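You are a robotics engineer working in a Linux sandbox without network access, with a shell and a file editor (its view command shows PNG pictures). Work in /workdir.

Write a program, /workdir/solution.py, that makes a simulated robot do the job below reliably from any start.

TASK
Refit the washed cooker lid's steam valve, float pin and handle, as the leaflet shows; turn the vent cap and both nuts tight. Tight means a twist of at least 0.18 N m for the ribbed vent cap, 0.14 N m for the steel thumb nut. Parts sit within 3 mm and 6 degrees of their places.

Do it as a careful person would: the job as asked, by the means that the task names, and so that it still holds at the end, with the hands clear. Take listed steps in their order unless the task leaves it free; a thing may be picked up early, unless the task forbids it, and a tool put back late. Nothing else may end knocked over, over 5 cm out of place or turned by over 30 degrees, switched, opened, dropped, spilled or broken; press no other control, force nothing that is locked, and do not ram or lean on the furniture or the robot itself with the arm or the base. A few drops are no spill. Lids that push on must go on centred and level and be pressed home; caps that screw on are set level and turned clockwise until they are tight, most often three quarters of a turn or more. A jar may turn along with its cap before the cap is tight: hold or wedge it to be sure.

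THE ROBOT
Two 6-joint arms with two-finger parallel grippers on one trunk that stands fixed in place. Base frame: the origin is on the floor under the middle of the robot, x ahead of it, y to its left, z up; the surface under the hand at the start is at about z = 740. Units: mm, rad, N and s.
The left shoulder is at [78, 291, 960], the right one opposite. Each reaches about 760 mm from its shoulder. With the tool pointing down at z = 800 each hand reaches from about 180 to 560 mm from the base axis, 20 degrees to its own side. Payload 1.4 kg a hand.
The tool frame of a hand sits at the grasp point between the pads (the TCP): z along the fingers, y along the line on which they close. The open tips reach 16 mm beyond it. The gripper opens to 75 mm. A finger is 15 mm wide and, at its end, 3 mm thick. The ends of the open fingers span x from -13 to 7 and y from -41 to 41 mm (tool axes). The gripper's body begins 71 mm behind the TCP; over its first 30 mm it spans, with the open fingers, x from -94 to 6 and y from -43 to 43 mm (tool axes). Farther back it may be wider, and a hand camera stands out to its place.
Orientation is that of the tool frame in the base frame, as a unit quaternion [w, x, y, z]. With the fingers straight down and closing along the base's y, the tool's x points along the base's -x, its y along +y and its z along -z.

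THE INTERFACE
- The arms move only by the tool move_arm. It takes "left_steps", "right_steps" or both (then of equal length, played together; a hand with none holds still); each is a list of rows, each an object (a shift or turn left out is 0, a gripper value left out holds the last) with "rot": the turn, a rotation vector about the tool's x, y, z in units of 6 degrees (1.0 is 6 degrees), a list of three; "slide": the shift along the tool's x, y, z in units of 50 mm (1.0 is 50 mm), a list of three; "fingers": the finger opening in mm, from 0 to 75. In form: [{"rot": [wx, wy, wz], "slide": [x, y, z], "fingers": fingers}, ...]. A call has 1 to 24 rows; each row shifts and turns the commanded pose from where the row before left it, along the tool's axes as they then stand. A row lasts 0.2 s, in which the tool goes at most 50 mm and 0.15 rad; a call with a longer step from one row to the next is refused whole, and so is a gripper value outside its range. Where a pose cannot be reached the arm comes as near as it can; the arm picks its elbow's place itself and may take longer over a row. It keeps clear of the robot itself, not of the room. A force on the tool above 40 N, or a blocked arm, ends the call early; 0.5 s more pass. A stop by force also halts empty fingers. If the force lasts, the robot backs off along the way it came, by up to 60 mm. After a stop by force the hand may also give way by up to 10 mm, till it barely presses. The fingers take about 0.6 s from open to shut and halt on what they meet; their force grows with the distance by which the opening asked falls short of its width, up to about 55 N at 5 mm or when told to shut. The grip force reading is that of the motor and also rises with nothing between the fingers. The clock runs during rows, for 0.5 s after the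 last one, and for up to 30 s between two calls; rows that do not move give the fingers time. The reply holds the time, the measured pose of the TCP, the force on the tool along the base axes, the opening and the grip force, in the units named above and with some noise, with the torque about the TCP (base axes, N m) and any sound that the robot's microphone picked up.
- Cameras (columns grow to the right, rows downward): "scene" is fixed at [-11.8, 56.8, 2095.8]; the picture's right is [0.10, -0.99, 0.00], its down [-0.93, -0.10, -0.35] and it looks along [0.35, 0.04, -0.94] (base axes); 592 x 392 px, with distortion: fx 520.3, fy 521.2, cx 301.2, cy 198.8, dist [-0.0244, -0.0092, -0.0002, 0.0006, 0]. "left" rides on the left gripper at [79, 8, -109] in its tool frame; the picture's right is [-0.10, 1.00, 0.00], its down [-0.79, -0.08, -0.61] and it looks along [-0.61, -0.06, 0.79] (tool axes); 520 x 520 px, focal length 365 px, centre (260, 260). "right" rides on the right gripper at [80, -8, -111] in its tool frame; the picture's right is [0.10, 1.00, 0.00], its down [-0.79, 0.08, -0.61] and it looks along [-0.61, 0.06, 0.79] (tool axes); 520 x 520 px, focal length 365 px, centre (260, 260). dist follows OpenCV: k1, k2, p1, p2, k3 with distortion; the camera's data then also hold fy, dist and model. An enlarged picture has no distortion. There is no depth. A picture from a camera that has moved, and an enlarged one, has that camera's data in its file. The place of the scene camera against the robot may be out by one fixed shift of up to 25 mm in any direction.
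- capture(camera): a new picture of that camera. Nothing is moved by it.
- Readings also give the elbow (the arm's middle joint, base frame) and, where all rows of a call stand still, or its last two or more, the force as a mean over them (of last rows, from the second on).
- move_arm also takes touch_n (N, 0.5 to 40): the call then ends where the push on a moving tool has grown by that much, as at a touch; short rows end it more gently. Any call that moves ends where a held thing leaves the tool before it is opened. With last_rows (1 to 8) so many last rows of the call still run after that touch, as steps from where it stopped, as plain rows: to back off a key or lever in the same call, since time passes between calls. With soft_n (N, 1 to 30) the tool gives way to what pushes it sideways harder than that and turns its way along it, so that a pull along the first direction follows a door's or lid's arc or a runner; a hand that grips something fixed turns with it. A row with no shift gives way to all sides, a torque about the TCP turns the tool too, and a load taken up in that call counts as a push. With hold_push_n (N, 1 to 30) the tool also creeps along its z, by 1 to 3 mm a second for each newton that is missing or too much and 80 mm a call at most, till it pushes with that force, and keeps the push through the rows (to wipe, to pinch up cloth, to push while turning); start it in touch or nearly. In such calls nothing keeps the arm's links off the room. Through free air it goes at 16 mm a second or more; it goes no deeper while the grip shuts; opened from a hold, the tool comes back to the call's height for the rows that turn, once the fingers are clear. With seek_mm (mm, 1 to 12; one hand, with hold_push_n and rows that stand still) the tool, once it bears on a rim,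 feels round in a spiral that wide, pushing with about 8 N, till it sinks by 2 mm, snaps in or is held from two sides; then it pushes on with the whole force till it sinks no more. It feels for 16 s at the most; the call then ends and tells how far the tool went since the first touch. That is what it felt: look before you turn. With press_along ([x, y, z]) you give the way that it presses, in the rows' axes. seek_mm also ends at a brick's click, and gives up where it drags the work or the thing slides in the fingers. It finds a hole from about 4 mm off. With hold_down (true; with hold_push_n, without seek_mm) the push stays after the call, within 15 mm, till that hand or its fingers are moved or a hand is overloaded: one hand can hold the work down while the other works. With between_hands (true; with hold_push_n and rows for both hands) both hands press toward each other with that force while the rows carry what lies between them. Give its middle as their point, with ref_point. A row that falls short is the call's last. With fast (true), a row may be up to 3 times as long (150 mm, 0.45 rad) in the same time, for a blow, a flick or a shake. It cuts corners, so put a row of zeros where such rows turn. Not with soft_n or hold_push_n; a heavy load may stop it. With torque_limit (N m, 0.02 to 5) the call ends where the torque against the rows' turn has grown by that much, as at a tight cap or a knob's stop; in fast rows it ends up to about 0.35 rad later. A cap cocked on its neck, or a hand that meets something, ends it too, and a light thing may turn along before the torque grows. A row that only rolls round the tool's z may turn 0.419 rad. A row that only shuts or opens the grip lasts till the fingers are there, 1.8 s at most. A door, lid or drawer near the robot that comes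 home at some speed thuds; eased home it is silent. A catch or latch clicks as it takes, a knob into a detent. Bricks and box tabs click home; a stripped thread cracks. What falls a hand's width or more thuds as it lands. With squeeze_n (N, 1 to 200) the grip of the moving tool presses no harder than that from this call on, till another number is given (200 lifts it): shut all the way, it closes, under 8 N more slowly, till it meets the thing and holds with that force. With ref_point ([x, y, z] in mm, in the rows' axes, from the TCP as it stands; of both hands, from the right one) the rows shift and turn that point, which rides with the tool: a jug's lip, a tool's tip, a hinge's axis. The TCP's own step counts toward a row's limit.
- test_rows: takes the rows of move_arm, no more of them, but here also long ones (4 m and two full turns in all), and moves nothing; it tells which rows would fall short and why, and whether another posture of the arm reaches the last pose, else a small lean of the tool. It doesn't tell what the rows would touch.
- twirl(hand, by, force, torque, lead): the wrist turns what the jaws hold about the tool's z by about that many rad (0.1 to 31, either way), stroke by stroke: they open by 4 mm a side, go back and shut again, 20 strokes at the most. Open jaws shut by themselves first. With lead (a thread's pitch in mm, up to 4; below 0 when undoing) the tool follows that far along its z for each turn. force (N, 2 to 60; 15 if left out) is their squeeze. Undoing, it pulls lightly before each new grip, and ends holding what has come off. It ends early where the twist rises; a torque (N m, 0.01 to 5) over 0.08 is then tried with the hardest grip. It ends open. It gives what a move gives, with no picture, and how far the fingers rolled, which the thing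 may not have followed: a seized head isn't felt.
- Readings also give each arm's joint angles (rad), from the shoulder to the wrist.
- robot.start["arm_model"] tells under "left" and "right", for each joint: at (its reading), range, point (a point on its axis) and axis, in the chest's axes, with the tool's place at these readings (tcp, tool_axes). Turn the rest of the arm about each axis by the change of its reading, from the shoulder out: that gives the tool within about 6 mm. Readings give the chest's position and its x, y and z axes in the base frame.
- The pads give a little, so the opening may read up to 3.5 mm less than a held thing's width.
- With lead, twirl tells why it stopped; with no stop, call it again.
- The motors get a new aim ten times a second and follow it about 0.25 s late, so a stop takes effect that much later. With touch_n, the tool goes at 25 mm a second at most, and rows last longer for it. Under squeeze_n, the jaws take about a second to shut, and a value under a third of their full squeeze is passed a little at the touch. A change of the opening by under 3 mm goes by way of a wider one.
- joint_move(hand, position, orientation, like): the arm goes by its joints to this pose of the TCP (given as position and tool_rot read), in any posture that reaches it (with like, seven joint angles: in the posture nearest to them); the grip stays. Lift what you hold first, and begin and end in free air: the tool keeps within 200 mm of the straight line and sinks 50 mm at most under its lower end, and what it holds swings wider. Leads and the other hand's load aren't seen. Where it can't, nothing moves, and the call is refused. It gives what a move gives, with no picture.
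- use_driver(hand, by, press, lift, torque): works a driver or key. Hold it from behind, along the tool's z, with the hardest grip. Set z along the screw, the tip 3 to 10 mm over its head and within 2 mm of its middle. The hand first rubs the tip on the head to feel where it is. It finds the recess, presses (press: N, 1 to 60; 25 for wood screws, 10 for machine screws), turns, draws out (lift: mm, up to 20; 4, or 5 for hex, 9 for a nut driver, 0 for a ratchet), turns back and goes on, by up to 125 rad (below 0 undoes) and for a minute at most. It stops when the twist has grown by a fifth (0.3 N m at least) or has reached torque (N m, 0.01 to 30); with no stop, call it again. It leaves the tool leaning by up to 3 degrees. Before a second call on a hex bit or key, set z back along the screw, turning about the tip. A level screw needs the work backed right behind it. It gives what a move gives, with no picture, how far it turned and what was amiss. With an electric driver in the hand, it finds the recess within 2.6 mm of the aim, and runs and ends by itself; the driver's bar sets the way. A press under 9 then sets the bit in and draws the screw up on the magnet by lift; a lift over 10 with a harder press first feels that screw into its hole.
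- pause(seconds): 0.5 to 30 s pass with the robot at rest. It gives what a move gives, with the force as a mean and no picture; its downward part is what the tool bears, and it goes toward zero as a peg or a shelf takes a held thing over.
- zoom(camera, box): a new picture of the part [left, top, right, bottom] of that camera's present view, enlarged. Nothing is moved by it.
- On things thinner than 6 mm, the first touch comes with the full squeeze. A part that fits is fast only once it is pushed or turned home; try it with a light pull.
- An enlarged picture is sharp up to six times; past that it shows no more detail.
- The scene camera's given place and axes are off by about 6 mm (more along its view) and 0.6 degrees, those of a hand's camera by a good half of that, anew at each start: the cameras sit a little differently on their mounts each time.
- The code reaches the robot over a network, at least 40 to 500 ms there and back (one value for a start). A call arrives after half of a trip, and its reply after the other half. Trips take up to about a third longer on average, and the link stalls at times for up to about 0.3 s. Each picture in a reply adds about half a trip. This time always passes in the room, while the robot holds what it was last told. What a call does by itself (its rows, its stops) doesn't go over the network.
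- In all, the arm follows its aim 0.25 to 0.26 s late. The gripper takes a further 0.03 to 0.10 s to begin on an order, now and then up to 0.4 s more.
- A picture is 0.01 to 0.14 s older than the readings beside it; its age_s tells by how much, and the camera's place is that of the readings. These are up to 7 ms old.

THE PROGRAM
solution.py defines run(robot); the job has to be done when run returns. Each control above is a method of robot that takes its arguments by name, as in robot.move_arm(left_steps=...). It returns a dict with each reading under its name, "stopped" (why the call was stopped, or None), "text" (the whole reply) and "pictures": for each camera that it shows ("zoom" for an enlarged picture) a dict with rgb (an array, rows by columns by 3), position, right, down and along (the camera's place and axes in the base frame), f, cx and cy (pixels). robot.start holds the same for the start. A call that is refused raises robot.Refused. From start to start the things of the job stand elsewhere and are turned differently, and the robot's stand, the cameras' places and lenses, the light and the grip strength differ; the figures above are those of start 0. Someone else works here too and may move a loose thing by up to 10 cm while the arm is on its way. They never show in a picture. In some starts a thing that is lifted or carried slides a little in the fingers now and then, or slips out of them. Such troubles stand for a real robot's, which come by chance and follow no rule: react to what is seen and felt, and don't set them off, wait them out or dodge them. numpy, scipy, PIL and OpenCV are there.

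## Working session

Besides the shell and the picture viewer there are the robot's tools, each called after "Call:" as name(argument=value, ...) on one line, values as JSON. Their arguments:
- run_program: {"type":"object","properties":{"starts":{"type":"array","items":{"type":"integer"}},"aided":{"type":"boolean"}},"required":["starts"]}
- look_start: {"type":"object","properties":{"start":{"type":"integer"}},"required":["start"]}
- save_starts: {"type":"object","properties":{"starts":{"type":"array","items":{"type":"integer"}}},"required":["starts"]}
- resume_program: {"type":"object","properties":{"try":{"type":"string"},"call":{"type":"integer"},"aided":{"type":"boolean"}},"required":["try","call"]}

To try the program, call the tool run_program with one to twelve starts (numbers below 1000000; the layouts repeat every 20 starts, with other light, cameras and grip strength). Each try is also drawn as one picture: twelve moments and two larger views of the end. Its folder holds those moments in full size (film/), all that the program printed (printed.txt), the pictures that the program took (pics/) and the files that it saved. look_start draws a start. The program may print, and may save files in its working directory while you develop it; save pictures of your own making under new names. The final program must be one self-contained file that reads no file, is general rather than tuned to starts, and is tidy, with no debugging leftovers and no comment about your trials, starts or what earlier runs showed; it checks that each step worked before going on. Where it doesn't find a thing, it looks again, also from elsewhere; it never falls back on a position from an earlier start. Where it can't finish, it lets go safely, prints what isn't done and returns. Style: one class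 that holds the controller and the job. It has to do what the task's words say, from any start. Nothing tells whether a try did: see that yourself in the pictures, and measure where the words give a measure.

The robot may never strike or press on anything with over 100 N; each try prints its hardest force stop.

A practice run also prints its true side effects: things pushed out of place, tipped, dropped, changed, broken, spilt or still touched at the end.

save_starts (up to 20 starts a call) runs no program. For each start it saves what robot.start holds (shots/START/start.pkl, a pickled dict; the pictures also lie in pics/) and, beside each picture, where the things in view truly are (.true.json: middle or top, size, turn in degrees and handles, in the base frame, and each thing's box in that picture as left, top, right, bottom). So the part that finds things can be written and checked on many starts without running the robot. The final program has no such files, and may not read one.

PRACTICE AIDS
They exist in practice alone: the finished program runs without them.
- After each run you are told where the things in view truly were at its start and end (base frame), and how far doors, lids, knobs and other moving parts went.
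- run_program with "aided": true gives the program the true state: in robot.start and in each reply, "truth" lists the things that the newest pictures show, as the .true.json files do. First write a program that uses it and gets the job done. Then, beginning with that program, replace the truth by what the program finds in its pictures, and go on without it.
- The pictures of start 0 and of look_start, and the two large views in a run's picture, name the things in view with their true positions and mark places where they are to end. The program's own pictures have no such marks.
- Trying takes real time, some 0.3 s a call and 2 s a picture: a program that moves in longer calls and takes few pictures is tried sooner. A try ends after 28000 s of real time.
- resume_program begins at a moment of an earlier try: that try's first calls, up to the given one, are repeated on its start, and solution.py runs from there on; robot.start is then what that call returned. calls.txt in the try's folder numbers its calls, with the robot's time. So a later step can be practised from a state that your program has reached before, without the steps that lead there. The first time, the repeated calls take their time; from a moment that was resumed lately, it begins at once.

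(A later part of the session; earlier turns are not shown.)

View /workdir/runs/040_start206/film.png

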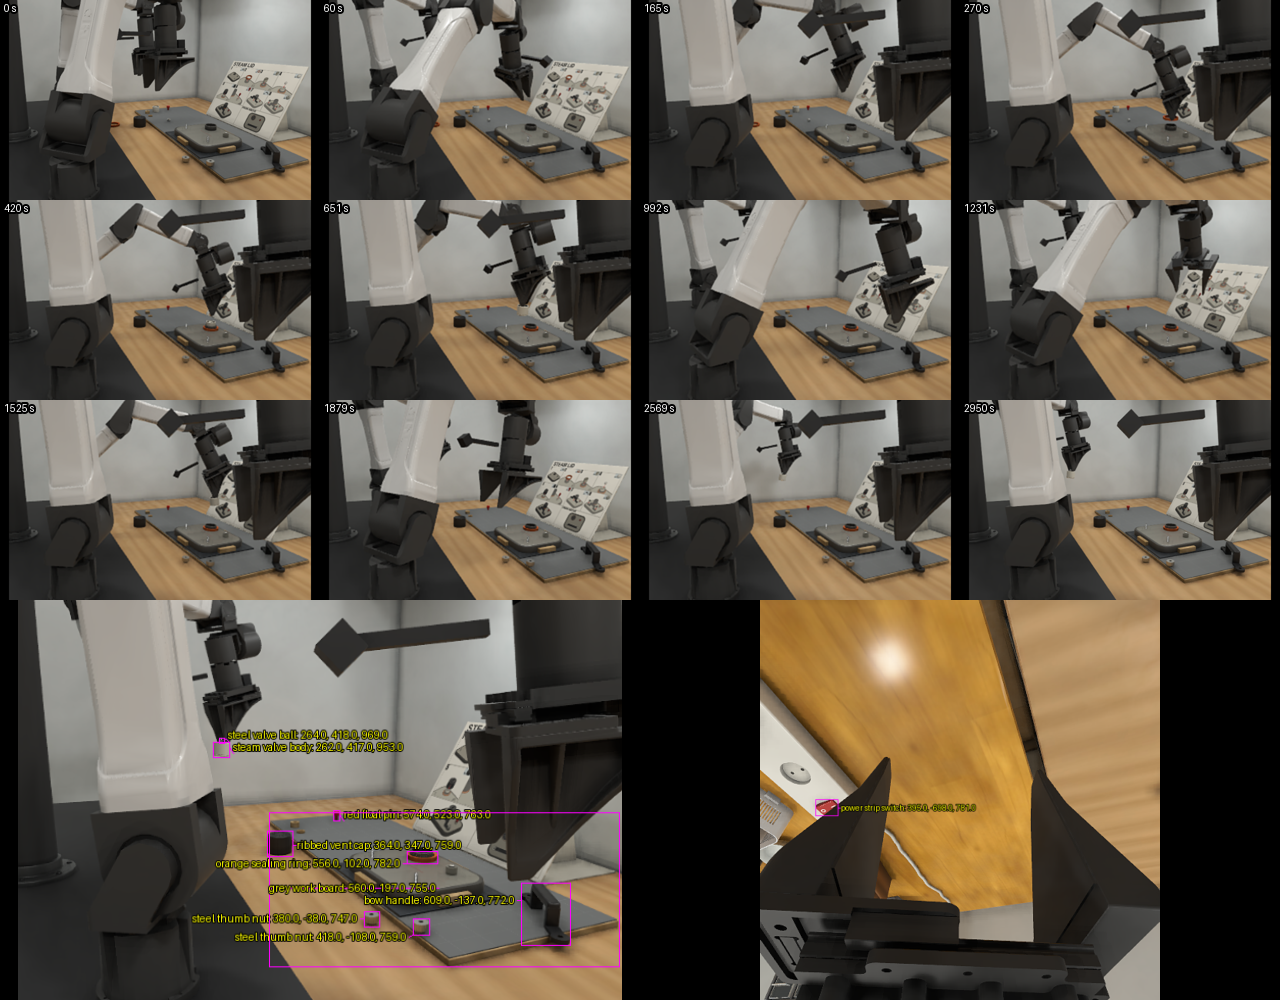

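```bash
cd /workdir; wc -l src/*; cat src/60_hand.py
```

```text
  120 src/10_head.py
   54 src/15_things.py
  114 src/17_parts.py
  230 src/20_arm.py
  242 src/30_see.py
  167 src/40_room.py
  159 src/45_search.py
  102 src/50_plan.py
  386 src/60_hand.py
    4 src/90_tail.py
 1578 total
    # Picking up and putting down.

    def screens(self, but):
        """The figures that may hide something on the lid."""
        return [(part.shape, part.pose) for part in self.parts if part is not but and self.on_seat(part)]

    @staticmethod
    def align(part, pose, near):
        """The likeness of a part's pose that is nearest to another pose of it."""
        if not part.round:
            poses = pose @ part.likenesses
            return poses[norm(offset(near, poses)[:, :3], axis=1).argmin()]
        if part.shape.ball:
            return frame(near[:3, :3], pose[:3, 3])
        axis = np.cross(near[:3, Z], pose[:3, Z])
        turn = unit(axis) * np.arctan2(norm(axis), near[:3, Z] @ pose[:3, Z])
        return nudge(near, np.r_[turn, pose[:3, 3] - near[:3, 3]])

    def sight(self, arm, part, pose, spread, least=0.55):
        """Where the hand's camera sees a part that should be near this pose."""
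        view = self.look(arm, apply(pose, part.middle)[0], part.span + 3 * spread[3])
        screens = self.screens(part) + [(LID, self.lid)]
        fit = self.locate(view, part.shape, [pose], spread, 4, screens, 4 * spread[3])
        if spread[3] > 3:
            fit = self.polish(view, part, fit, screens)
        self.log('  sight', part.name, round(fit.score, 2), offset(pose, self.align(part, fit.pose, pose)) / self.spread(1, 1))
        return self.align(part, self.levelled(fit.pose), pose) if fit.score > least * part.clarity else None

    def pick(self, part):
        """Takes the part up, and returns the move that it is taken for."""
        for _ in range(3):
            move, planned = self.plan(part), part.pose
            arm = move.arm
            self.log('PLAN', part.name, arm.name, round(move.value, 2), 'final' if move.final else 'relay', move.width, move.gap)
            self.call_on(arm)
            self.travel(arm, self.backed(planned @ move.grasp, 50), move.width + 2 * move.gap)
            part.pose = self.sight(arm, part, planned, self.spread(4, 5))
            if part.pose is None:
                self.lose(part, planned, 'is not where it was')
            if norm(offset(planned, part.pose) / self.spread(7, 7)) < 1:
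                break
        self.steer(arm, self.backed(part.pose @ move.grasp, 25), 2, 3, 2)
        part.pose = self.sight(arm, part, part.pose, self.spread(2, 2))
        if part.pose is None:
            self.lose(part, planned, 'is not where it was')
        self.steer(arm, self.backed(part.pose @ move.grasp, 8), 1.5, 2, 2)
        self.steer(arm, part.pose @ move.grasp, 1.2, 1.2)
        hold = inv(self.tool(arm)) @ part.pose
        self.clamp(arm, part, move.width)
        arm.held, part.pose = part, None
        arm.hold = shift(0, -(hold @ move.grasp)[Y, 3], 0) @ hold @ move.likeness
        self.glide(arm, shift(0, 0, 35) @ self.tool(arm))
        self.check_hold(arm)
        return move

    def clamp(self, arm, part, width):
        self.grip(arm, 0, rest=0, squeeze_n=200)
        self.log('  clamp', arm.opening, self.reply[f'{arm.name}_finger_force'])
        if abs(arm.opening + 1 - width) > 4:
            raise Setback(f'the fingers missed the {part.name}')

    def check_hold(self, arm, view=None):
        """Measures how the part sits in the fingers."""
        part = arm.held
        view = view or self.look(arm, apply(self.tool(arm) @ arm.hold, part.middle)[0], part.span)
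        inner = Record(**{**vars(view), 'pose': inv(view.tool) @ view.pose, 'mask': None if part.round else view.mask})
        screens = [(finger_screen(arm.opening), np.eye(4))]
        fit = self.locate(inner, part.shape, [arm.hold], self.spread((1.5, 3, 1.5), (2.5, 1.5, 2.5)), 5, screens)
        if fit.score < 0.7 * part.clarity:
            spread = self.spread((3, 15, 3), (6, 1.5, 6))
            wider = self.locate(inner, part.shape, [arm.hold], spread, 30, screens, keep=4)
            fit = wider if wider.score > fit.score + 0.05 else fit
        self.log('  hold', part.name, round(fit.score, 2), offset(arm.hold, self.align(part, fit.pose, arm.hold)) / self.spread(1, 1), fit.pose[:3, 3])
        if fit.score < 0.42 * part.clarity or arm.opening < 4:
            raise Setback(f'the {part.name} is not to be seen in the fingers')
        arm.hold = self.align(part, fit.pose, arm.hold)

    def handiest(self, arm, poses, costs):
        """That one of these poses to which the hand can best bring what it holds."""
        ratings = self.ratings(arm, arm.held, poses @ inv(arm.hold), np.array(arm.opening), 4.5, -2.5) - costs
        if not np.isfinite(ratings.max()):
            raise Setback(f'the {arm.held.name} sits badly in the fingers')
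        return poses[ratings.argmax()]

    def let_go(self, arm):
        """Opens the fingers and draws them back and up; wider and farther if one of them lies under the part."""
        arm.held = arm.hold = None
        canted = self.tool(arm)[Z, Y] ** 2
        self.grip(arm, arm.opening + 10 + 18 * canted, rest=2 + int(4 * canted))
        self.glide(arm, self.backed(self.tool(arm), 22 + 28 * canted))
        self.glide(arm, shift(0, 0, 35) @ self.tool(arm), pace=12)

    def set_down(self, arm, poses, costs):
        """Lays the held part down in one of these poses, to be looked for there."""
        self.travel(arm, shift(0, 0, 30) @ self.handiest(arm, poses, costs) @ inv(arm.hold))
        with suppress(Setback):
            self.check_hold(arm)
        goal = self.handiest(arm, poses, costs) @ inv(arm.hold)
        if norm(offset(self.tool(arm), goal) / self.spread(12, 45)) > 1:
            self.travel(arm, shift(0, 0, 30) @ goal)
        self.steer(arm, shift(0, 0, 7) @ goal, 4, 1.5, 2)
        self.glide(arm, shift(0, 0, -1.5) @ goal, pace=3)
        self.lost_at = goal[:3, 3]
        self.let_go(arm)

    # Seating.

    def misplacement(self, part, pose, lid=None):
        """The turn and shift of a part from its seat."""
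        seat = self.align(part, (self.lid if lid is None else lid) @ part.seat, pose)
        return offset(seat, pose)

    def on_seat(self, part):
        """Whether the part is known to sit in its place, or on its thread if it is not tight yet."""
        if part.pose is None:
            return False
        miss = self.misplacement(part, part.pose)
        allowed = part.rest + 2.5 if part.twist and not part.tight else 2.2
        return norm(miss[:3]) < 5 * DEG and norm(miss[3:5]) < 2.5 and abs(miss[5]) < allowed

    def sight_seat(self, arm, lid):
        """Measures the held part and the lid from one standpoint; returns the lid's pose as seen from there."""
        part = arm.held
        held, seat = apply(self.tool(arm) @ arm.hold, part.middle)[0], (lid @ part.seat)[:3, 3]
        views = [self.look(arm), self.look(arm, (held + seat) / 2, part.span + norm(held - seat))]
        self.check_hold(arm, views[1])
        return self.fit_lid(views, lid, self.screens(part) + [(part.shape, views[1].tool @ arm.hold)])

    def fit_lid(self, views, lid, screens):
        """The lid's pose in a whole view and a close one; where they show too little of it, the pose given."""
        spread = self.spread(0.4, 2.5)
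        first = self.refine([(views[0], LID)], lid, self.lid, spread, screens)
        fit = self.refine([(view, LID) for view in views], first.pose, self.lid, spread, screens, (6, 4, 3, 2, 2))
        self.log('  lid', round(first.score, 2), round(fit.score, 2), offset(self.lid, fit.pose) / self.spread(1, 1))
        return fit.pose if fit.score > 0.3 else lid

    def insert(self, arm):
        """Steers the held part over its seat by sight and lowers it, anew until it is seen to go in."""
        part, lid = arm.held, self.lid
        attitude = self.handiest(arm, *self.seatings(part))[:3, :3]

        def over(height):
            return shift(0, 0, height) @ lid @ frame(attitude, part.seat[:3, 3]) @ inv(arm.hold)

        self.travel(arm, over(part.top + 22))
        lid = self.sight_seat(arm, lid)
        if self.leeway(arm, over(0)) < -0.03 or self.clearance(over(part.rest)[None], arm.opening, part)[0] < -2.5:
            attitude = self.handiest(arm, *self.seatings(part))[:3, :3]
            self.travel(arm, over(part.top + 22))
        self.steer(arm, over(part.top + 12), 2, 3, 2)
        for _ in range(3):
            for _ in range(3):
                self.steer(arm, over(part.top + 5), 0.7, 2)
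                lid = self.sight_seat(arm, lid)
                miss = offset(over(0) @ arm.hold, self.tool(arm) @ arm.hold)
                self.log('  miss', miss / self.spread(1, 1))
                if norm(miss[3:5]) < 1.2 and norm(miss[:3]) < 1.5 * DEG:
                    break
            if part.top > part.mouth:
                self.steer(arm, over(part.mouth + 4), 0.8, 2, 3)
            self.glide(arm, over(part.mouth - 7), pace=3)
            aside = np.zeros(2)
            for radius in (0, 2.0, 3.2):
                if radius:
                    self.rub(arm, shift(*aside, 0) @ over(part.mouth - 8), radius)
                lid = self.sight_seat(arm, lid)
                seen = self.tool(arm) @ arm.hold
                seated = self.align(part, lid @ part.seat, seen)
                height = (apply(seen, part.points) - apply(seated, part.points))[:, Z].max()
                self.log('PECK', part.name, radius, round(height - part.mouth, 1), self.misplacement(part, seen, lid) / self.spread(1, 1), self.reply[f'{arm.name}_contact_force'])
                miss = self.misplacement(part, seen, lid)[3:5]
                if height < part.mouth - 2.5 and norm(miss) < 4:
                    self.glide(arm, over(part.rest - 2), pace=4)
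                    self.let_go(arm)
                    return
                aside -= 0.6 * np.clip(miss, -3, 3)
            self.glide(arm, shift(0, 0, part.top - height + 8) @ self.tool(arm))
        raise Setback(f'the {part.name} will not go in')

    def rub(self, arm, goal, radius):
        """Leads the tool round the goal in a spiral, out to this radius and back."""
        angles = np.arange(47) * 30 * DEG
        radii = np.interp(angles, (0, 5 * np.pi, 7 * np.pi, angles[-1]), (0.5, radius, radius, 0))
        self.follow(arm, shift(radii * np.cos(angles), radii * np.sin(angles), 0) @ goal)

    def inspect(self, part):
        """Measures a part against the lid, from further standpoints as long as it does not seem seated."""
        arm, seat, earlier = self.worker, self.lid @ part.seat, []
        middle, part.pose = apply(seat, part.middle)[0], None
        for _ in range(3):
            headings, tilts = self.random.uniform((-70, -10), (70, 45), (300, 2)).T * DEG
            poses = self.vantages(arm, middle, 215, headings, tilts)
            costs = np.abs(tilts - 15 * DEG) + 0.5 * norm(offset(self.tool(arm), poses)[:, :3], axis=1)
            for pose in earlier:
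                costs += 4 * np.maximum(0.6 - norm(offset(pose, poses)[:, :3], axis=1), 0)
            for shape, at in self.screens(part):
                eyes = apply(inv(at) @ poses @ arm.mount, (0, 0, 0))[:, 0]
                costs += 0.7 * self.hidden(shape, np.repeat(apply(inv(at), middle), len(eyes), axis=0), eyes)
            costs += 100 * ((self.leeway(arm, poses) < 0.05) | (self.clearance(poses, OPEN) < 20))
            earlier.append(poses[costs.argmin()])
            self.travel(arm, earlier[-1], OPEN)
            views = [self.look(arm), self.look(arm, middle, part.span + 25)]
            lid = self.fit_lid(views, self.lid, self.screens(part) + [(part.shape, seat)])
            seen = lid @ inv(self.lid)
            screens = [(shape, seen @ at) for shape, at in self.screens(part)] + [(LID, lid)]
            guesses = [shift(0, 0, height) @ seen @ seat for height in {0, part.rest, part.mouth}]
            fit = self.locate(views[1], part.shape, guesses, self.spread(4, (1.5, 1.5, 4)), 4, screens, keep=3)
            ray = unit(middle - views[1].pose[:3, 3])
            depth_error = np.clip(self.misplacement(part, fit.pose, lid)[3:5] @ ray[:2] / (ray[:2] @ ray[:2]), -2, 2)
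            self.log('INSPECT', part.name, round(fit.score, 2), round(fit.marks), self.misplacement(part, shift(*-depth_error * ray) @ fit.pose, lid) / self.spread(1, 1), round(depth_error, 1))
            if fit.score > 0.55 * part.clarity and self.misplacement(part, fit.pose, lid)[5] > -4:
                part.pose = inv(seen) @ shift(*-depth_error * ray) @ fit.pose
            if self.on_seat(part):
                return
        if part.pose is None:
            self.lose(part, seat, 'is not to be seen on the lid')
        raise Setback(f'the {part.name} is not in its place')

    # Screwing.

    def plan_stroke(self, part):
        """The hand, its grasp and the turns of the part, clockwise, that make the best stroke."""
        headings, options = turns(Z, 180, -180, -7.5), []
        tools = self.lid @ part.seat @ headings @ part.grasps[:, None]
        for arm in self.arms:
            ratings = self.ratings(arm, part, tools, part.widths[:, None], 6)
            able = np.isfinite(ratings) & (self.leeway(arm, tools) > 0.03)
            runs = np.zeros(able.shape, int)
            for k in range(1, len(headings)):
                runs[:, k] = (runs[:, k - 1] + 1) * able[:, k]
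            values = np.where(runs > 4, 1.5 * np.log(runs + 0.1) + part.merits[:, None], -np.inf)
            grasp, last = np.unravel_index(values.argmax(), values.shape)
            options.append((values.max(), arm, grasp, headings[last + 1 - runs[grasp, last]:last + 1]))
        value, arm, grasp, stroke = max(options, key=lambda option: option[0])
        if not np.isfinite(value):
            raise Setback(f'no hand can turn the {part.name}')
        self.log('STROKE', arm.name, len(stroke) * 7.5 - 7.5, 'tilt', round(180 - lean(part.grasps[grasp]) / DEG), inv(part.grasps[grasp])[:3, 3])
        return arm, part.grasps[grasp], part.widths[grasp], stroke

    def screw(self, part):
        """Turns the cap or a nut stroke by stroke; once it resists, short slow turns try how tight it is.

        The wrist is soft, so these turns are made longer while the twist stays small.
        """
        arm, grasp, width, stroke = self.plan_stroke(part)
        half = len(stroke) // 2
        trial, steps = stroke[half] @ turns(Z, 0, -15, -2), 5
        place = shift(*part.pose[:3, 3])

        def twist():
            return self.reply[f'{arm.name}_moment'][Z]

        self.call_on(arm)
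        self.travel(arm, self.backed(place @ stroke[half] @ grasp, 50), width + 13)
        self.follow(arm, self.backed(place @ trial[:steps] @ grasp, 50), rest=3)
        idle, firm, turned, heading = twist(), 0, 0, half
        self.steer(arm, self.backed(place @ stroke[half] @ grasp, 25), 2, 3, 2)
        place = self.sight_axis(arm, part, place)
        self.steer(arm, self.backed(place @ stroke[half] @ grasp, 8), 1.5, 2, 2)
        while turned < (1.5 * part.turns + 1) * 360:
            path = trial[:steps] if firm else stroke[heading:]
            self.steer(arm, place @ path[0] @ grasp, 1.2, 1.2, 3)
            self.clamp(arm, part, width)
            options = {'rest': 3} if firm else {'torque_limit': 1.5 * part.twist}
            stopped = self.follow(arm, shift(0, 0, -1) @ place @ path[1:] @ grasp, **options)
            borne = twist() - idle
            if firm and 0.7 < borne / part.twist < 2:
                steps += 1
            firm = firm + 1 if stopped or borne > 1.25 * part.twist else 0
            reached = norm(offset(self.tool(arm), place @ stroke @ grasp)[:, :3], axis=1).argmin()
            turned += max(7.5 * (reached - heading), 30)
            self.log('TURN', part.name, turned, 'firm', firm, bool(stopped), 'twist', round(twist(), 2), round(idle, 2), place[:3, 3] - (self.lid @ part.seat)[:3, 3], self.reply[f'{arm.name}_contact_force'])
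            if firm >= (3 if borne > 2 * part.twist else 5):
                print(f'The {part.name} stands firm against {borne:.2f} N m')
                part.tight = True
                self.let_go(arm)
                return
            heading = half if firm else 0
            self.grip(arm, width + 13, rest=0)
            way = np.linspace(reached, heading, abs(reached - heading) + 1).round().astype(int)
            lifts = np.minimum(3 * np.arange(1, len(way) + 1), 8)
            self.follow(arm, shift(0, 0, lifts) @ place @ stroke[way] @ grasp, rest=2)
            place = self.sight_axis(arm, part, place)
        raise Setback(f'the {part.name} turns without getting tight')

    def sight_axis(self, arm, part, place):
        """Where the part on its thread is seen to be now."""
        seen = self.sight(arm, part, place, self.spread(1, 1.5), 0.42)
        if seen is None:
            raise Setback(f'the {part.name} is not to be seen on its thread')
        return shift(*seen[:3, 3])

    # The job.

    def prepare(self):
        for arm in self.arms[::-1]:
            if not arm.calibrated:
                self.calibrate(arm)
                arm.calibrated = True
        self.centre_on_robot()
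        if self.missing():
            self.search()
        left, right = self.parts[-2:]
        if left.pose[Y, 3] < right.pose[Y, 3] and not (self.on_seat(left) or self.on_seat(right)):
            left.pose, right.pose = right.pose, left.pose

    def advance(self, part):
        """Takes the part a step further: onto its seat, to a better place for that, or tight."""
        self.current, part.tight = part, False
        if self.on_seat(part):
            self.screw(part)
        else:
            move = self.pick(part)
            if not move.final:
                return self.set_down(move.arm, move.end.poses, move.end.costs)
            self.insert(move.arm)
        self.inspect(part)

    def free_hand(self):
        """Takes the working hand off the work; what it still holds is set down."""
        arm = self.worker
        part, tool = arm.held, self.tool(arm)
        if part is not None and arm.opening > 4:
            self.glide(arm, shift(0, 0, 35) @ tool)
            attitudes = part.attitudes[::1 if part.round else 5]
            attitudes = attitudes[(lean(attitudes) < 10 * DEG) | (lean(attitudes) > 45 * DEG)]
            spots = self.free_spots(part, 2)
            stops = [self.landings(part, attitude, spot) for spot in spots for attitude in attitudes]
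            stops += [(self.resting(part, tool @ arm.hold[None], *spot), [5]) for spot in spots]
            poses, costs = (np.concatenate(column) for column in zip(*stops))
            return self.set_down(arm, poses, costs + lean(poses))
        if part is not None:
            arm.held, arm.hold, self.lost_at = None, None, tool[:3, 3]
        if tool[Z, 3] < PLATE_Z + 80:
            self.let_go(arm)

    def recover(self):
        """Frees the hand after a setback, and looks whether a part that it left at its seat sits there."""
        arm, part = self.worker, self.current
        at_seat = part is not None and norm((self.tool(arm) - self.lid @ part.seat)[:2, 3]) < 25
        slipped = arm.held is not None and arm.opening <= 4
        self.free_hand()
        if at_seat and (slipped or self.on_seat(part)):
            self.inspect(part)

    def finished(self, part):
        return self.on_seat(part) and (part.tight or not part.twist)

    def unfinished(self):
        return [part for part in self.parts if not self.finished(part)]

    def run(self):
        troubled = False
        for _ in range(70):
            try:
                if troubled:
                    troubled = False
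                    self.recover()
                self.prepare()
                if not self.unfinished():
                    break
                self.advance(self.unfinished()[0])
            except (Setback, self.robot.Refused) as trouble:
                print(f'Setback: {trouble}')
                self.log('SETBACK', trouble)
                troubled, self.setbacks = True, self.setbacks + 1
                if self.setbacks > 24:
                    break
        self.stand_down()
        self.report()

    def stand_down(self):
        """Lets go of anything still held and takes both hands clear."""
        for step in (self.free_hand, *[lambda arm=arm: self.park(arm) for arm in self.arms]):
            try:
                step()
            except (Setback, self.robot.Refused) as trouble:
                print(f'Setback: {trouble}')

    def report(self):
        for part in self.parts:
            if self.finished(part):
                miss = self.misplacement(part, part.pose)
                print(f'Done: the {part.name}, {norm(miss[3:]):.1f} mm and {norm(miss[:3]) / DEG:.1f} degrees off')
            else:
                print(f'Not done: the {part.name}')
```

```bash
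cd /workdir; cat src/17_parts.py; cat src/15_things.py
```

```text
# The parts. Places on the pads that may hold one, and the attitudes in which a round one may be found.
PADS = np.array([(-2, 0, 0), (-1, 0, 4), (0, 0, 8), (1, 0, 11), (3, 0, 12.5), (-1, 0, 12.5), (4, 0, 14)])
UPRIGHT = np.eye(4)[None]
STANDING = np.vstack([UPRIGHT, turns(Z, 0, 360, 45) @ spin(Y, 22 * DEG)])
TOPPLED = np.vstack([turns(Z, 0, 360, 22.5) @ spin(Y, np.pi / 2), spin(Y, np.pi)[None]])


def handle_figure():
    eye = [(3.95, 0, 0.5, 0), (11.92, 0, 1, 1), (11.92, 6.35, 1, 0), (3.95, 6.35, 2, 0)]
    blocks = [block((-39.8, -8.75, 28.1), (39.8, 8.75, 39.8), 3.9)]
    for end in (1, -1):
        blocks += [block((30.1 * end, -8.95, 0), (39.9 * end, 8.95, 36), 2.4),
                   block((31 * end, -8.95, 0), (66 * end, 8.95, 5.9), 1.2)]
    return figure([(x, 0, eye) for x in (72, -72)], blocks=blocks)


def gripper_points(opening, gap):
    """Points on the hand in the tool frame, each with the berth that it needs; the fingers are to shut by gap."""
    points = []
    for z in (16.2, 13, 10.4, 6, 1, -4, -10, -18, -26, -35, -48, -62):
        front, back, thick = (np.interp(z, FINGER[:, 0], column) for column in FINGER.T[1:])
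        points += [(x, side * (opening / 2 + y), z, (16.2 - z) / 13) for x in np.linspace(front, back, 3)
                   for y in (-gap, thick) for side in (1, -1)]
    points += [(x, y, z, 8) for x in (-94, -60, -26, 6) for y in (-45, -15, 15, 45) for z in (-71, -101)]
    points += [(85, 0, -117, 20), (50, 0, -124, 15), (-44, 0, -166, 55), (-44, 0, -230, 55)]
    return np.array(points)


def grasps(places, tilts, width, merit=0.0, pads=PADS):
    """Ways to hold a part at these frames, closing along their y: the tool's poses, widths and merits."""
    place, pad, tilt = grid(range(len(places)), range(len(pads)), np.multiply(tilts, DEG))
    poses = np.array(places)[place] @ spin(Y, np.pi - tilt) @ shift(*-pads[pad].T)
    merits = merit - (pads[pad, Z] / 14) ** 2 - np.minimum(np.abs(tilt - 18 * DEG), 0.7)
    return poses, np.full(len(poses), width), merits


def make_part(name, colour, shape, solids, ways, seat, mouth, **extras):
    """A part of the lid.

    Its likenesses are the turns that leave it alike, its attitudes the ways it may lie, and its clarity the score
    of a good fit. It rights itself from its leans on the ground and from its slants on its seat.
    Heights over its seat: at top it is clear of the lid, at mouth it enters, and to rest the hand brings it.
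    twist is the torque that makes it tight, after about so many turns.
    """
    poses, widths, merits = (np.concatenate(column) for column in zip(*ways))
    part = Record(name=name, kind=name.split()[-1], colour=colour, shape=shape, clarity=0.8, round=True,
                  solids=solids, points=hull_points(solids), grasps=poses, widths=widths, merits=merits,
                  likenesses=turns(Z, -180, 180, 15), leans=UPRIGHT, slants=UPRIGHT,
                  seat=seat, top=mouth, mouth=mouth, rest=0.0, twist=0.0, pose=None, tight=False)
    vars(part).update(extras)
    part.middle = (part.points.min(axis=0) + part.points.max(axis=0)) / 2
    part.radius = norm(part.points - part.middle, axis=1).max()
    part.span = 2.4 * part.radius + 18
    return part


def turned_part(name, colour, profile, solids, grip, seat, mouth, **extras):
    """A round part. It is held by its flanks at the height grip, or by its ends where it lies on its side."""
    radius, height = np.max(profile, axis=0)[:2]
    brims = max(grip, height - 5) + np.array([2, 4, 6])
    ways = [grasps([shift(0, 0, grip)], np.r_[-170:-60:10, -60:60:5, 60:181:10], 2 * radius),
            grasps(shift(0, 0, brims), range(30, 65, 5), 2 * radius, -1.5, PADS[-1:]),
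            grasps(shift(0, 0, height / 2) @ turns(X, -90, 180, 180), [0], height, -0.5)]
    return make_part(name, colour, figure([(0, 0, profile)]), solids, ways, shift(*seat), mouth,
                     **{'attitudes': np.vstack([STANDING, TOPPLED]), 'leans': turns(Y, -18, 19, 18), **extras})


def handle_part():
    """The handle. It is held by its bar: across it, or from above and below where it lies on its side."""
    shape = handle_figure()
    solids = shape.blocks + [drum(x, 0, 12, 0, 6.2) for x in (-72, 72)]
    ways = [grasps([shift(x, 0, 34.5)], range(-45, 60, 5), 18, -abs(x) / 50) for x in (-18, 0, 18)]
    for cant, width, merit in ((15, 18.5, -0.75), (25, 18.5, -0.9), (35, 18.5, -1.1), (45, 18.5, -1.25), (60, 16, -2),
                               (120, 16, -2)):
        places = shift(0, 0, 34) @ spin(X, np.array([cant, -cant]) * DEG)
        ways.append(grasps(places, range(-30, 50, 10), width, merit, PADS[1:4]))
    ways.append(grasps(shift(0, 0, 34) @ turns(X, -90, 180, 180), range(-30, 50, 15), 12))
    attitudes = np.vstack([turns(Z, 0, 180, 6), turns(Z, 0, 360, 6) @ spin(X, 94 * DEG)])
    return make_part('handle', 'black', shape, solids, ways, shift(-40, 0, 0) @ spin(Z, np.pi / 2), 18, round=False,
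                     likenesses=turns(Z, 0, 360, 180), attitudes=attitudes, leans=turns(X, -18, 19, 18))


def part_list():
    """The parts in the leaflet's order."""
    ring = turned_part('sealing ring', 'red',
                       [(21.8, 1, 0, 0), (22.8, 0, 0, 0), (27.5, 0, 1, 1), (27.5, 8, 1, 0), (22.8, 8, 0.7, 0),
                        (21.8, 7, 0.7, 0), (21.8, 1, 0.5, 0)],
                       [drum(0, 0, 27.5, 0, 8)], 5.5, (*NECK, 0), 16,
                       attitudes=STANDING, leans=UPRIGHT, slants=turns(Y, -5, 6, 5))
    body = turned_part('valve body', 'steel',
                       [(0, 0, 0, 0), (15.8, 0, 0.5, 0.5), (16.9, 1.2, 0.5, 1), (16.9, 28, 1, 0), (14.8, 28, 1, 0),
                        (14.8, 3, 0, 0), (8.55, 3, 0, 0.5), (8.55, 25.5, 1, 0), (6.3, 25.5, 0.5, 0),
                        (4.4, 23.8, 0.7, 0), (4.4, 3, 0, 0), (0, 3, 0, 0)],
                       [drum(0, 0, 17, 0, 28)], 23, (*NECK, 0), 16)
    ball = make_part('valve ball', 'steel', figure(ball=8.0), [drum(0, 0, 8, -8, 8)], [grasps(UPRIGHT, [18], 16)],
                     shift(*NECK, 30), 10, rest=5.0, clarity=0.58, attitudes=UPRIGHT,
                     likenesses=(turns(Z, -180, 180, 15)[:, None] @ turns(Y, -35, 35, 5)).reshape(-1, 4, 4))
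    cap = turned_part('vent cap', 'black',
                      [(0, 34, 0, 0), (22.5, 34, 0, 0), (22.5, 0, 1, 0), (25.8, 0, 1, 1), (25.8, 35, 0, 0),
                       (25.2, 37.6, 0.7, 1), (23.7, 39, 1, 0), (0, 39, 0, 0)],
                      [drum(0, 0, 26, 0, 39)], 26, (*NECK, 8), 8, top=30, rest=3.3, twist=0.18, turns=2)
    pin = turned_part('float pin', 'red',
                      [(0, 0, 0, 0), (3.3, 0, 0.5, 1), (4.4, 1.2, 0.5, 1), (4.4, 12.25, 0, 0), (7.9, 12.25, 1, 1),
                       (7.9, 21.7, 0.7, 1), (6.2, 23.2, 0.7, 0), (0, 23.2, 0, 0)],
                      [drum(0, 0, 4.5, 0, 12), drum(0, 0, 8, 12, 23)], 18, (*GUIDE, 0.8), 12.2, leans=UPRIGHT)
    nuts = [turned_part(f'{which} nut', 'steel',
                        [(3.25, 0, 0.5, 0), (6.98, 0, 1, 1), (6.98, 5.1, 0, 0), (10.86, 5.1, 1, 1), (10.86, 15, 1, 0),
                         (3.25, 15, 2, 0)],
                        [drum(0, 0, 7, 0, 5.1), drum(0, 0, 10.8, 5.1, 15)], 10.5, (*place, 6.3), 11.7,
                        rest=7.0, twist=0.14, turns=6.5)
            for which, place in zip(('left', 'right'), STUDS)]
    return [ring, body, ball, cap, pin, handle_part(), *nuts]


# The robot.
SIDE = {'left': 1, 'right': -1}
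UPPER_ARM, FOREARM, WRIST_LINK, WRIST_TO_TCP = 264.0, (245.0, 0, 60.0), 74.0, (44.0, 0, 166.33)
JOINT_LOW = np.array([-2.583, -1.536, 0.3, -1.536, 0.035, -2.059])
JOINT_HIGH = np.array([3.019, 2.059, 3.054, 1.536, 3.107, 2.059])
PARKED = np.array([-0.5, -0.1, 1.9, 1.2, 1.57, 0.0])
AHEAD = np.array([0, 0.4, 1.4, np.pi - 1.8, np.pi / 2, 0])  # The posture in which an arm reads its place best.
STRAIGHT, LEAST_BEND = np.arctan2(FOREARM[Z], FOREARM[X]), 0.28
OPEN = 75.0
FRICTION_LAG = 0.0045
GEAR_PLAY = np.array([0.0027, 0, 0, 0, 0, 0])
# Cross-sections of a finger: z, x of its front and its back edge, thickness.
FINGER = np.array([(-62, 11, -84, 25), (-35, 10, -51, 14), (-10, 8.6, -26.5, 6), (10.4, 7.6, -10.3, 3.5),
                   (16.2, 6.5, -3.7, 3)])
# The room that the hands leave to the trunk and the shoulders.
TRUNK = [block((-500, -435, 0), (175, 435, 905)), drum(60, 300, 115, 0, 1050), drum(60, -300, 115, 0, 1050)]
# Spread of an arm's errors: six joint offsets, then turn and shift of its hand and of its base.
ARM_SPREAD = np.array([0.015, 0.01, 0.01, 0.06, 0.06, 0.06] + [0.005] * 3 + [1.5] * 3 + [0.01] * 3 + [20.0] * 3)

# The heights of the lid's plate, the board and the table; then places measured from the middle of that plate.
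PLATE_Z, BOARD_Z, TABLE_Z = 777.5, 752.0, 740.0
NECK, GUIDE, STUDS = (40, 35), (40, -55), ((-40, 72), (-40, -72))
PLATE, MAT = np.array([85, 110]), np.array([102, 126])
BOARD, HOLDERS = ((-105, -250), (195, 510)), ((-66, 428, 14), (-69, 373, 7))
TABLE_CORNER = np.array([-385, -440])


def finger_figure(opening):
    edges = [([(7.44, 1.38, 15), (8.77, 6.34, -15.7), (10.6, 21.4, -55)], 1), ([(6, 0.2, 16.4), (6, 1.3, 16.4)], 3),
             ([(-3.7, 0, 15), (-10.3, 0, 10.4), (-26.5, 0.42, -10), (-51.2, 2.4, -35)], 1)]
    return figure(lines=[(np.add(line, (0, opening / 2, 0)) * (1, side, 1), weight)
                         for line, weight in edges for side in (1, -1)])


def finger_screen(opening):
    """The fingers, as boxes that hide what lies behind them."""
    return figure(blocks=[block((back, side * (opening / 2 + 0.5), near), (front, side * (opening / 2 + thick), far))
                          for (near, front, back, thick), far in zip(FINGER, FINGER[1:, 0]) for side in (1, -1)])


def lid_figure():
    neck = [(17.4, 0, 0, 0), (20.85, 0, 1, 1), (20.85, 8, 0, 0), (21.15, 9, 0, 1), (21.15, 15, 0, 0),
            (19.75, 16, 0.5, 0), (18.4, 16, 0.5, 0), (17.4, 15, 0.5, 0)]
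    guide = [(5, 0, 0, 0), (9.46, 0, 0.7, 1), (9.46, 13, 1, 0), (6.4, 13, 1, 0), (5.2, 11.8, 1, 0)]
    stud = [(0, 0, 0, 0), (2.98, 0, 0.5, 1), (2.98, 16.5, 0, 1), (2, 18, 1, 0), (0, 18, 0, 0)]
    rim = np.vstack([arc(45.1 * x, 70.1 * y, -0.1, 31.6, k * np.pi / 2, (k + 1) * np.pi / 2, 6)
                     for k, (x, y) in enumerate([(1, 1), (-1, 1), (-1, -1), (1, -1)])])
    return figure([(*NECK, neck), (*GUIDE, guide)] + [(*place, stud) for place in STUDS],
                  [(np.vstack([rim, rim[:1]]), 1), (arc(*NECK, 0, 6), 1)])


LID = lid_figure()
```

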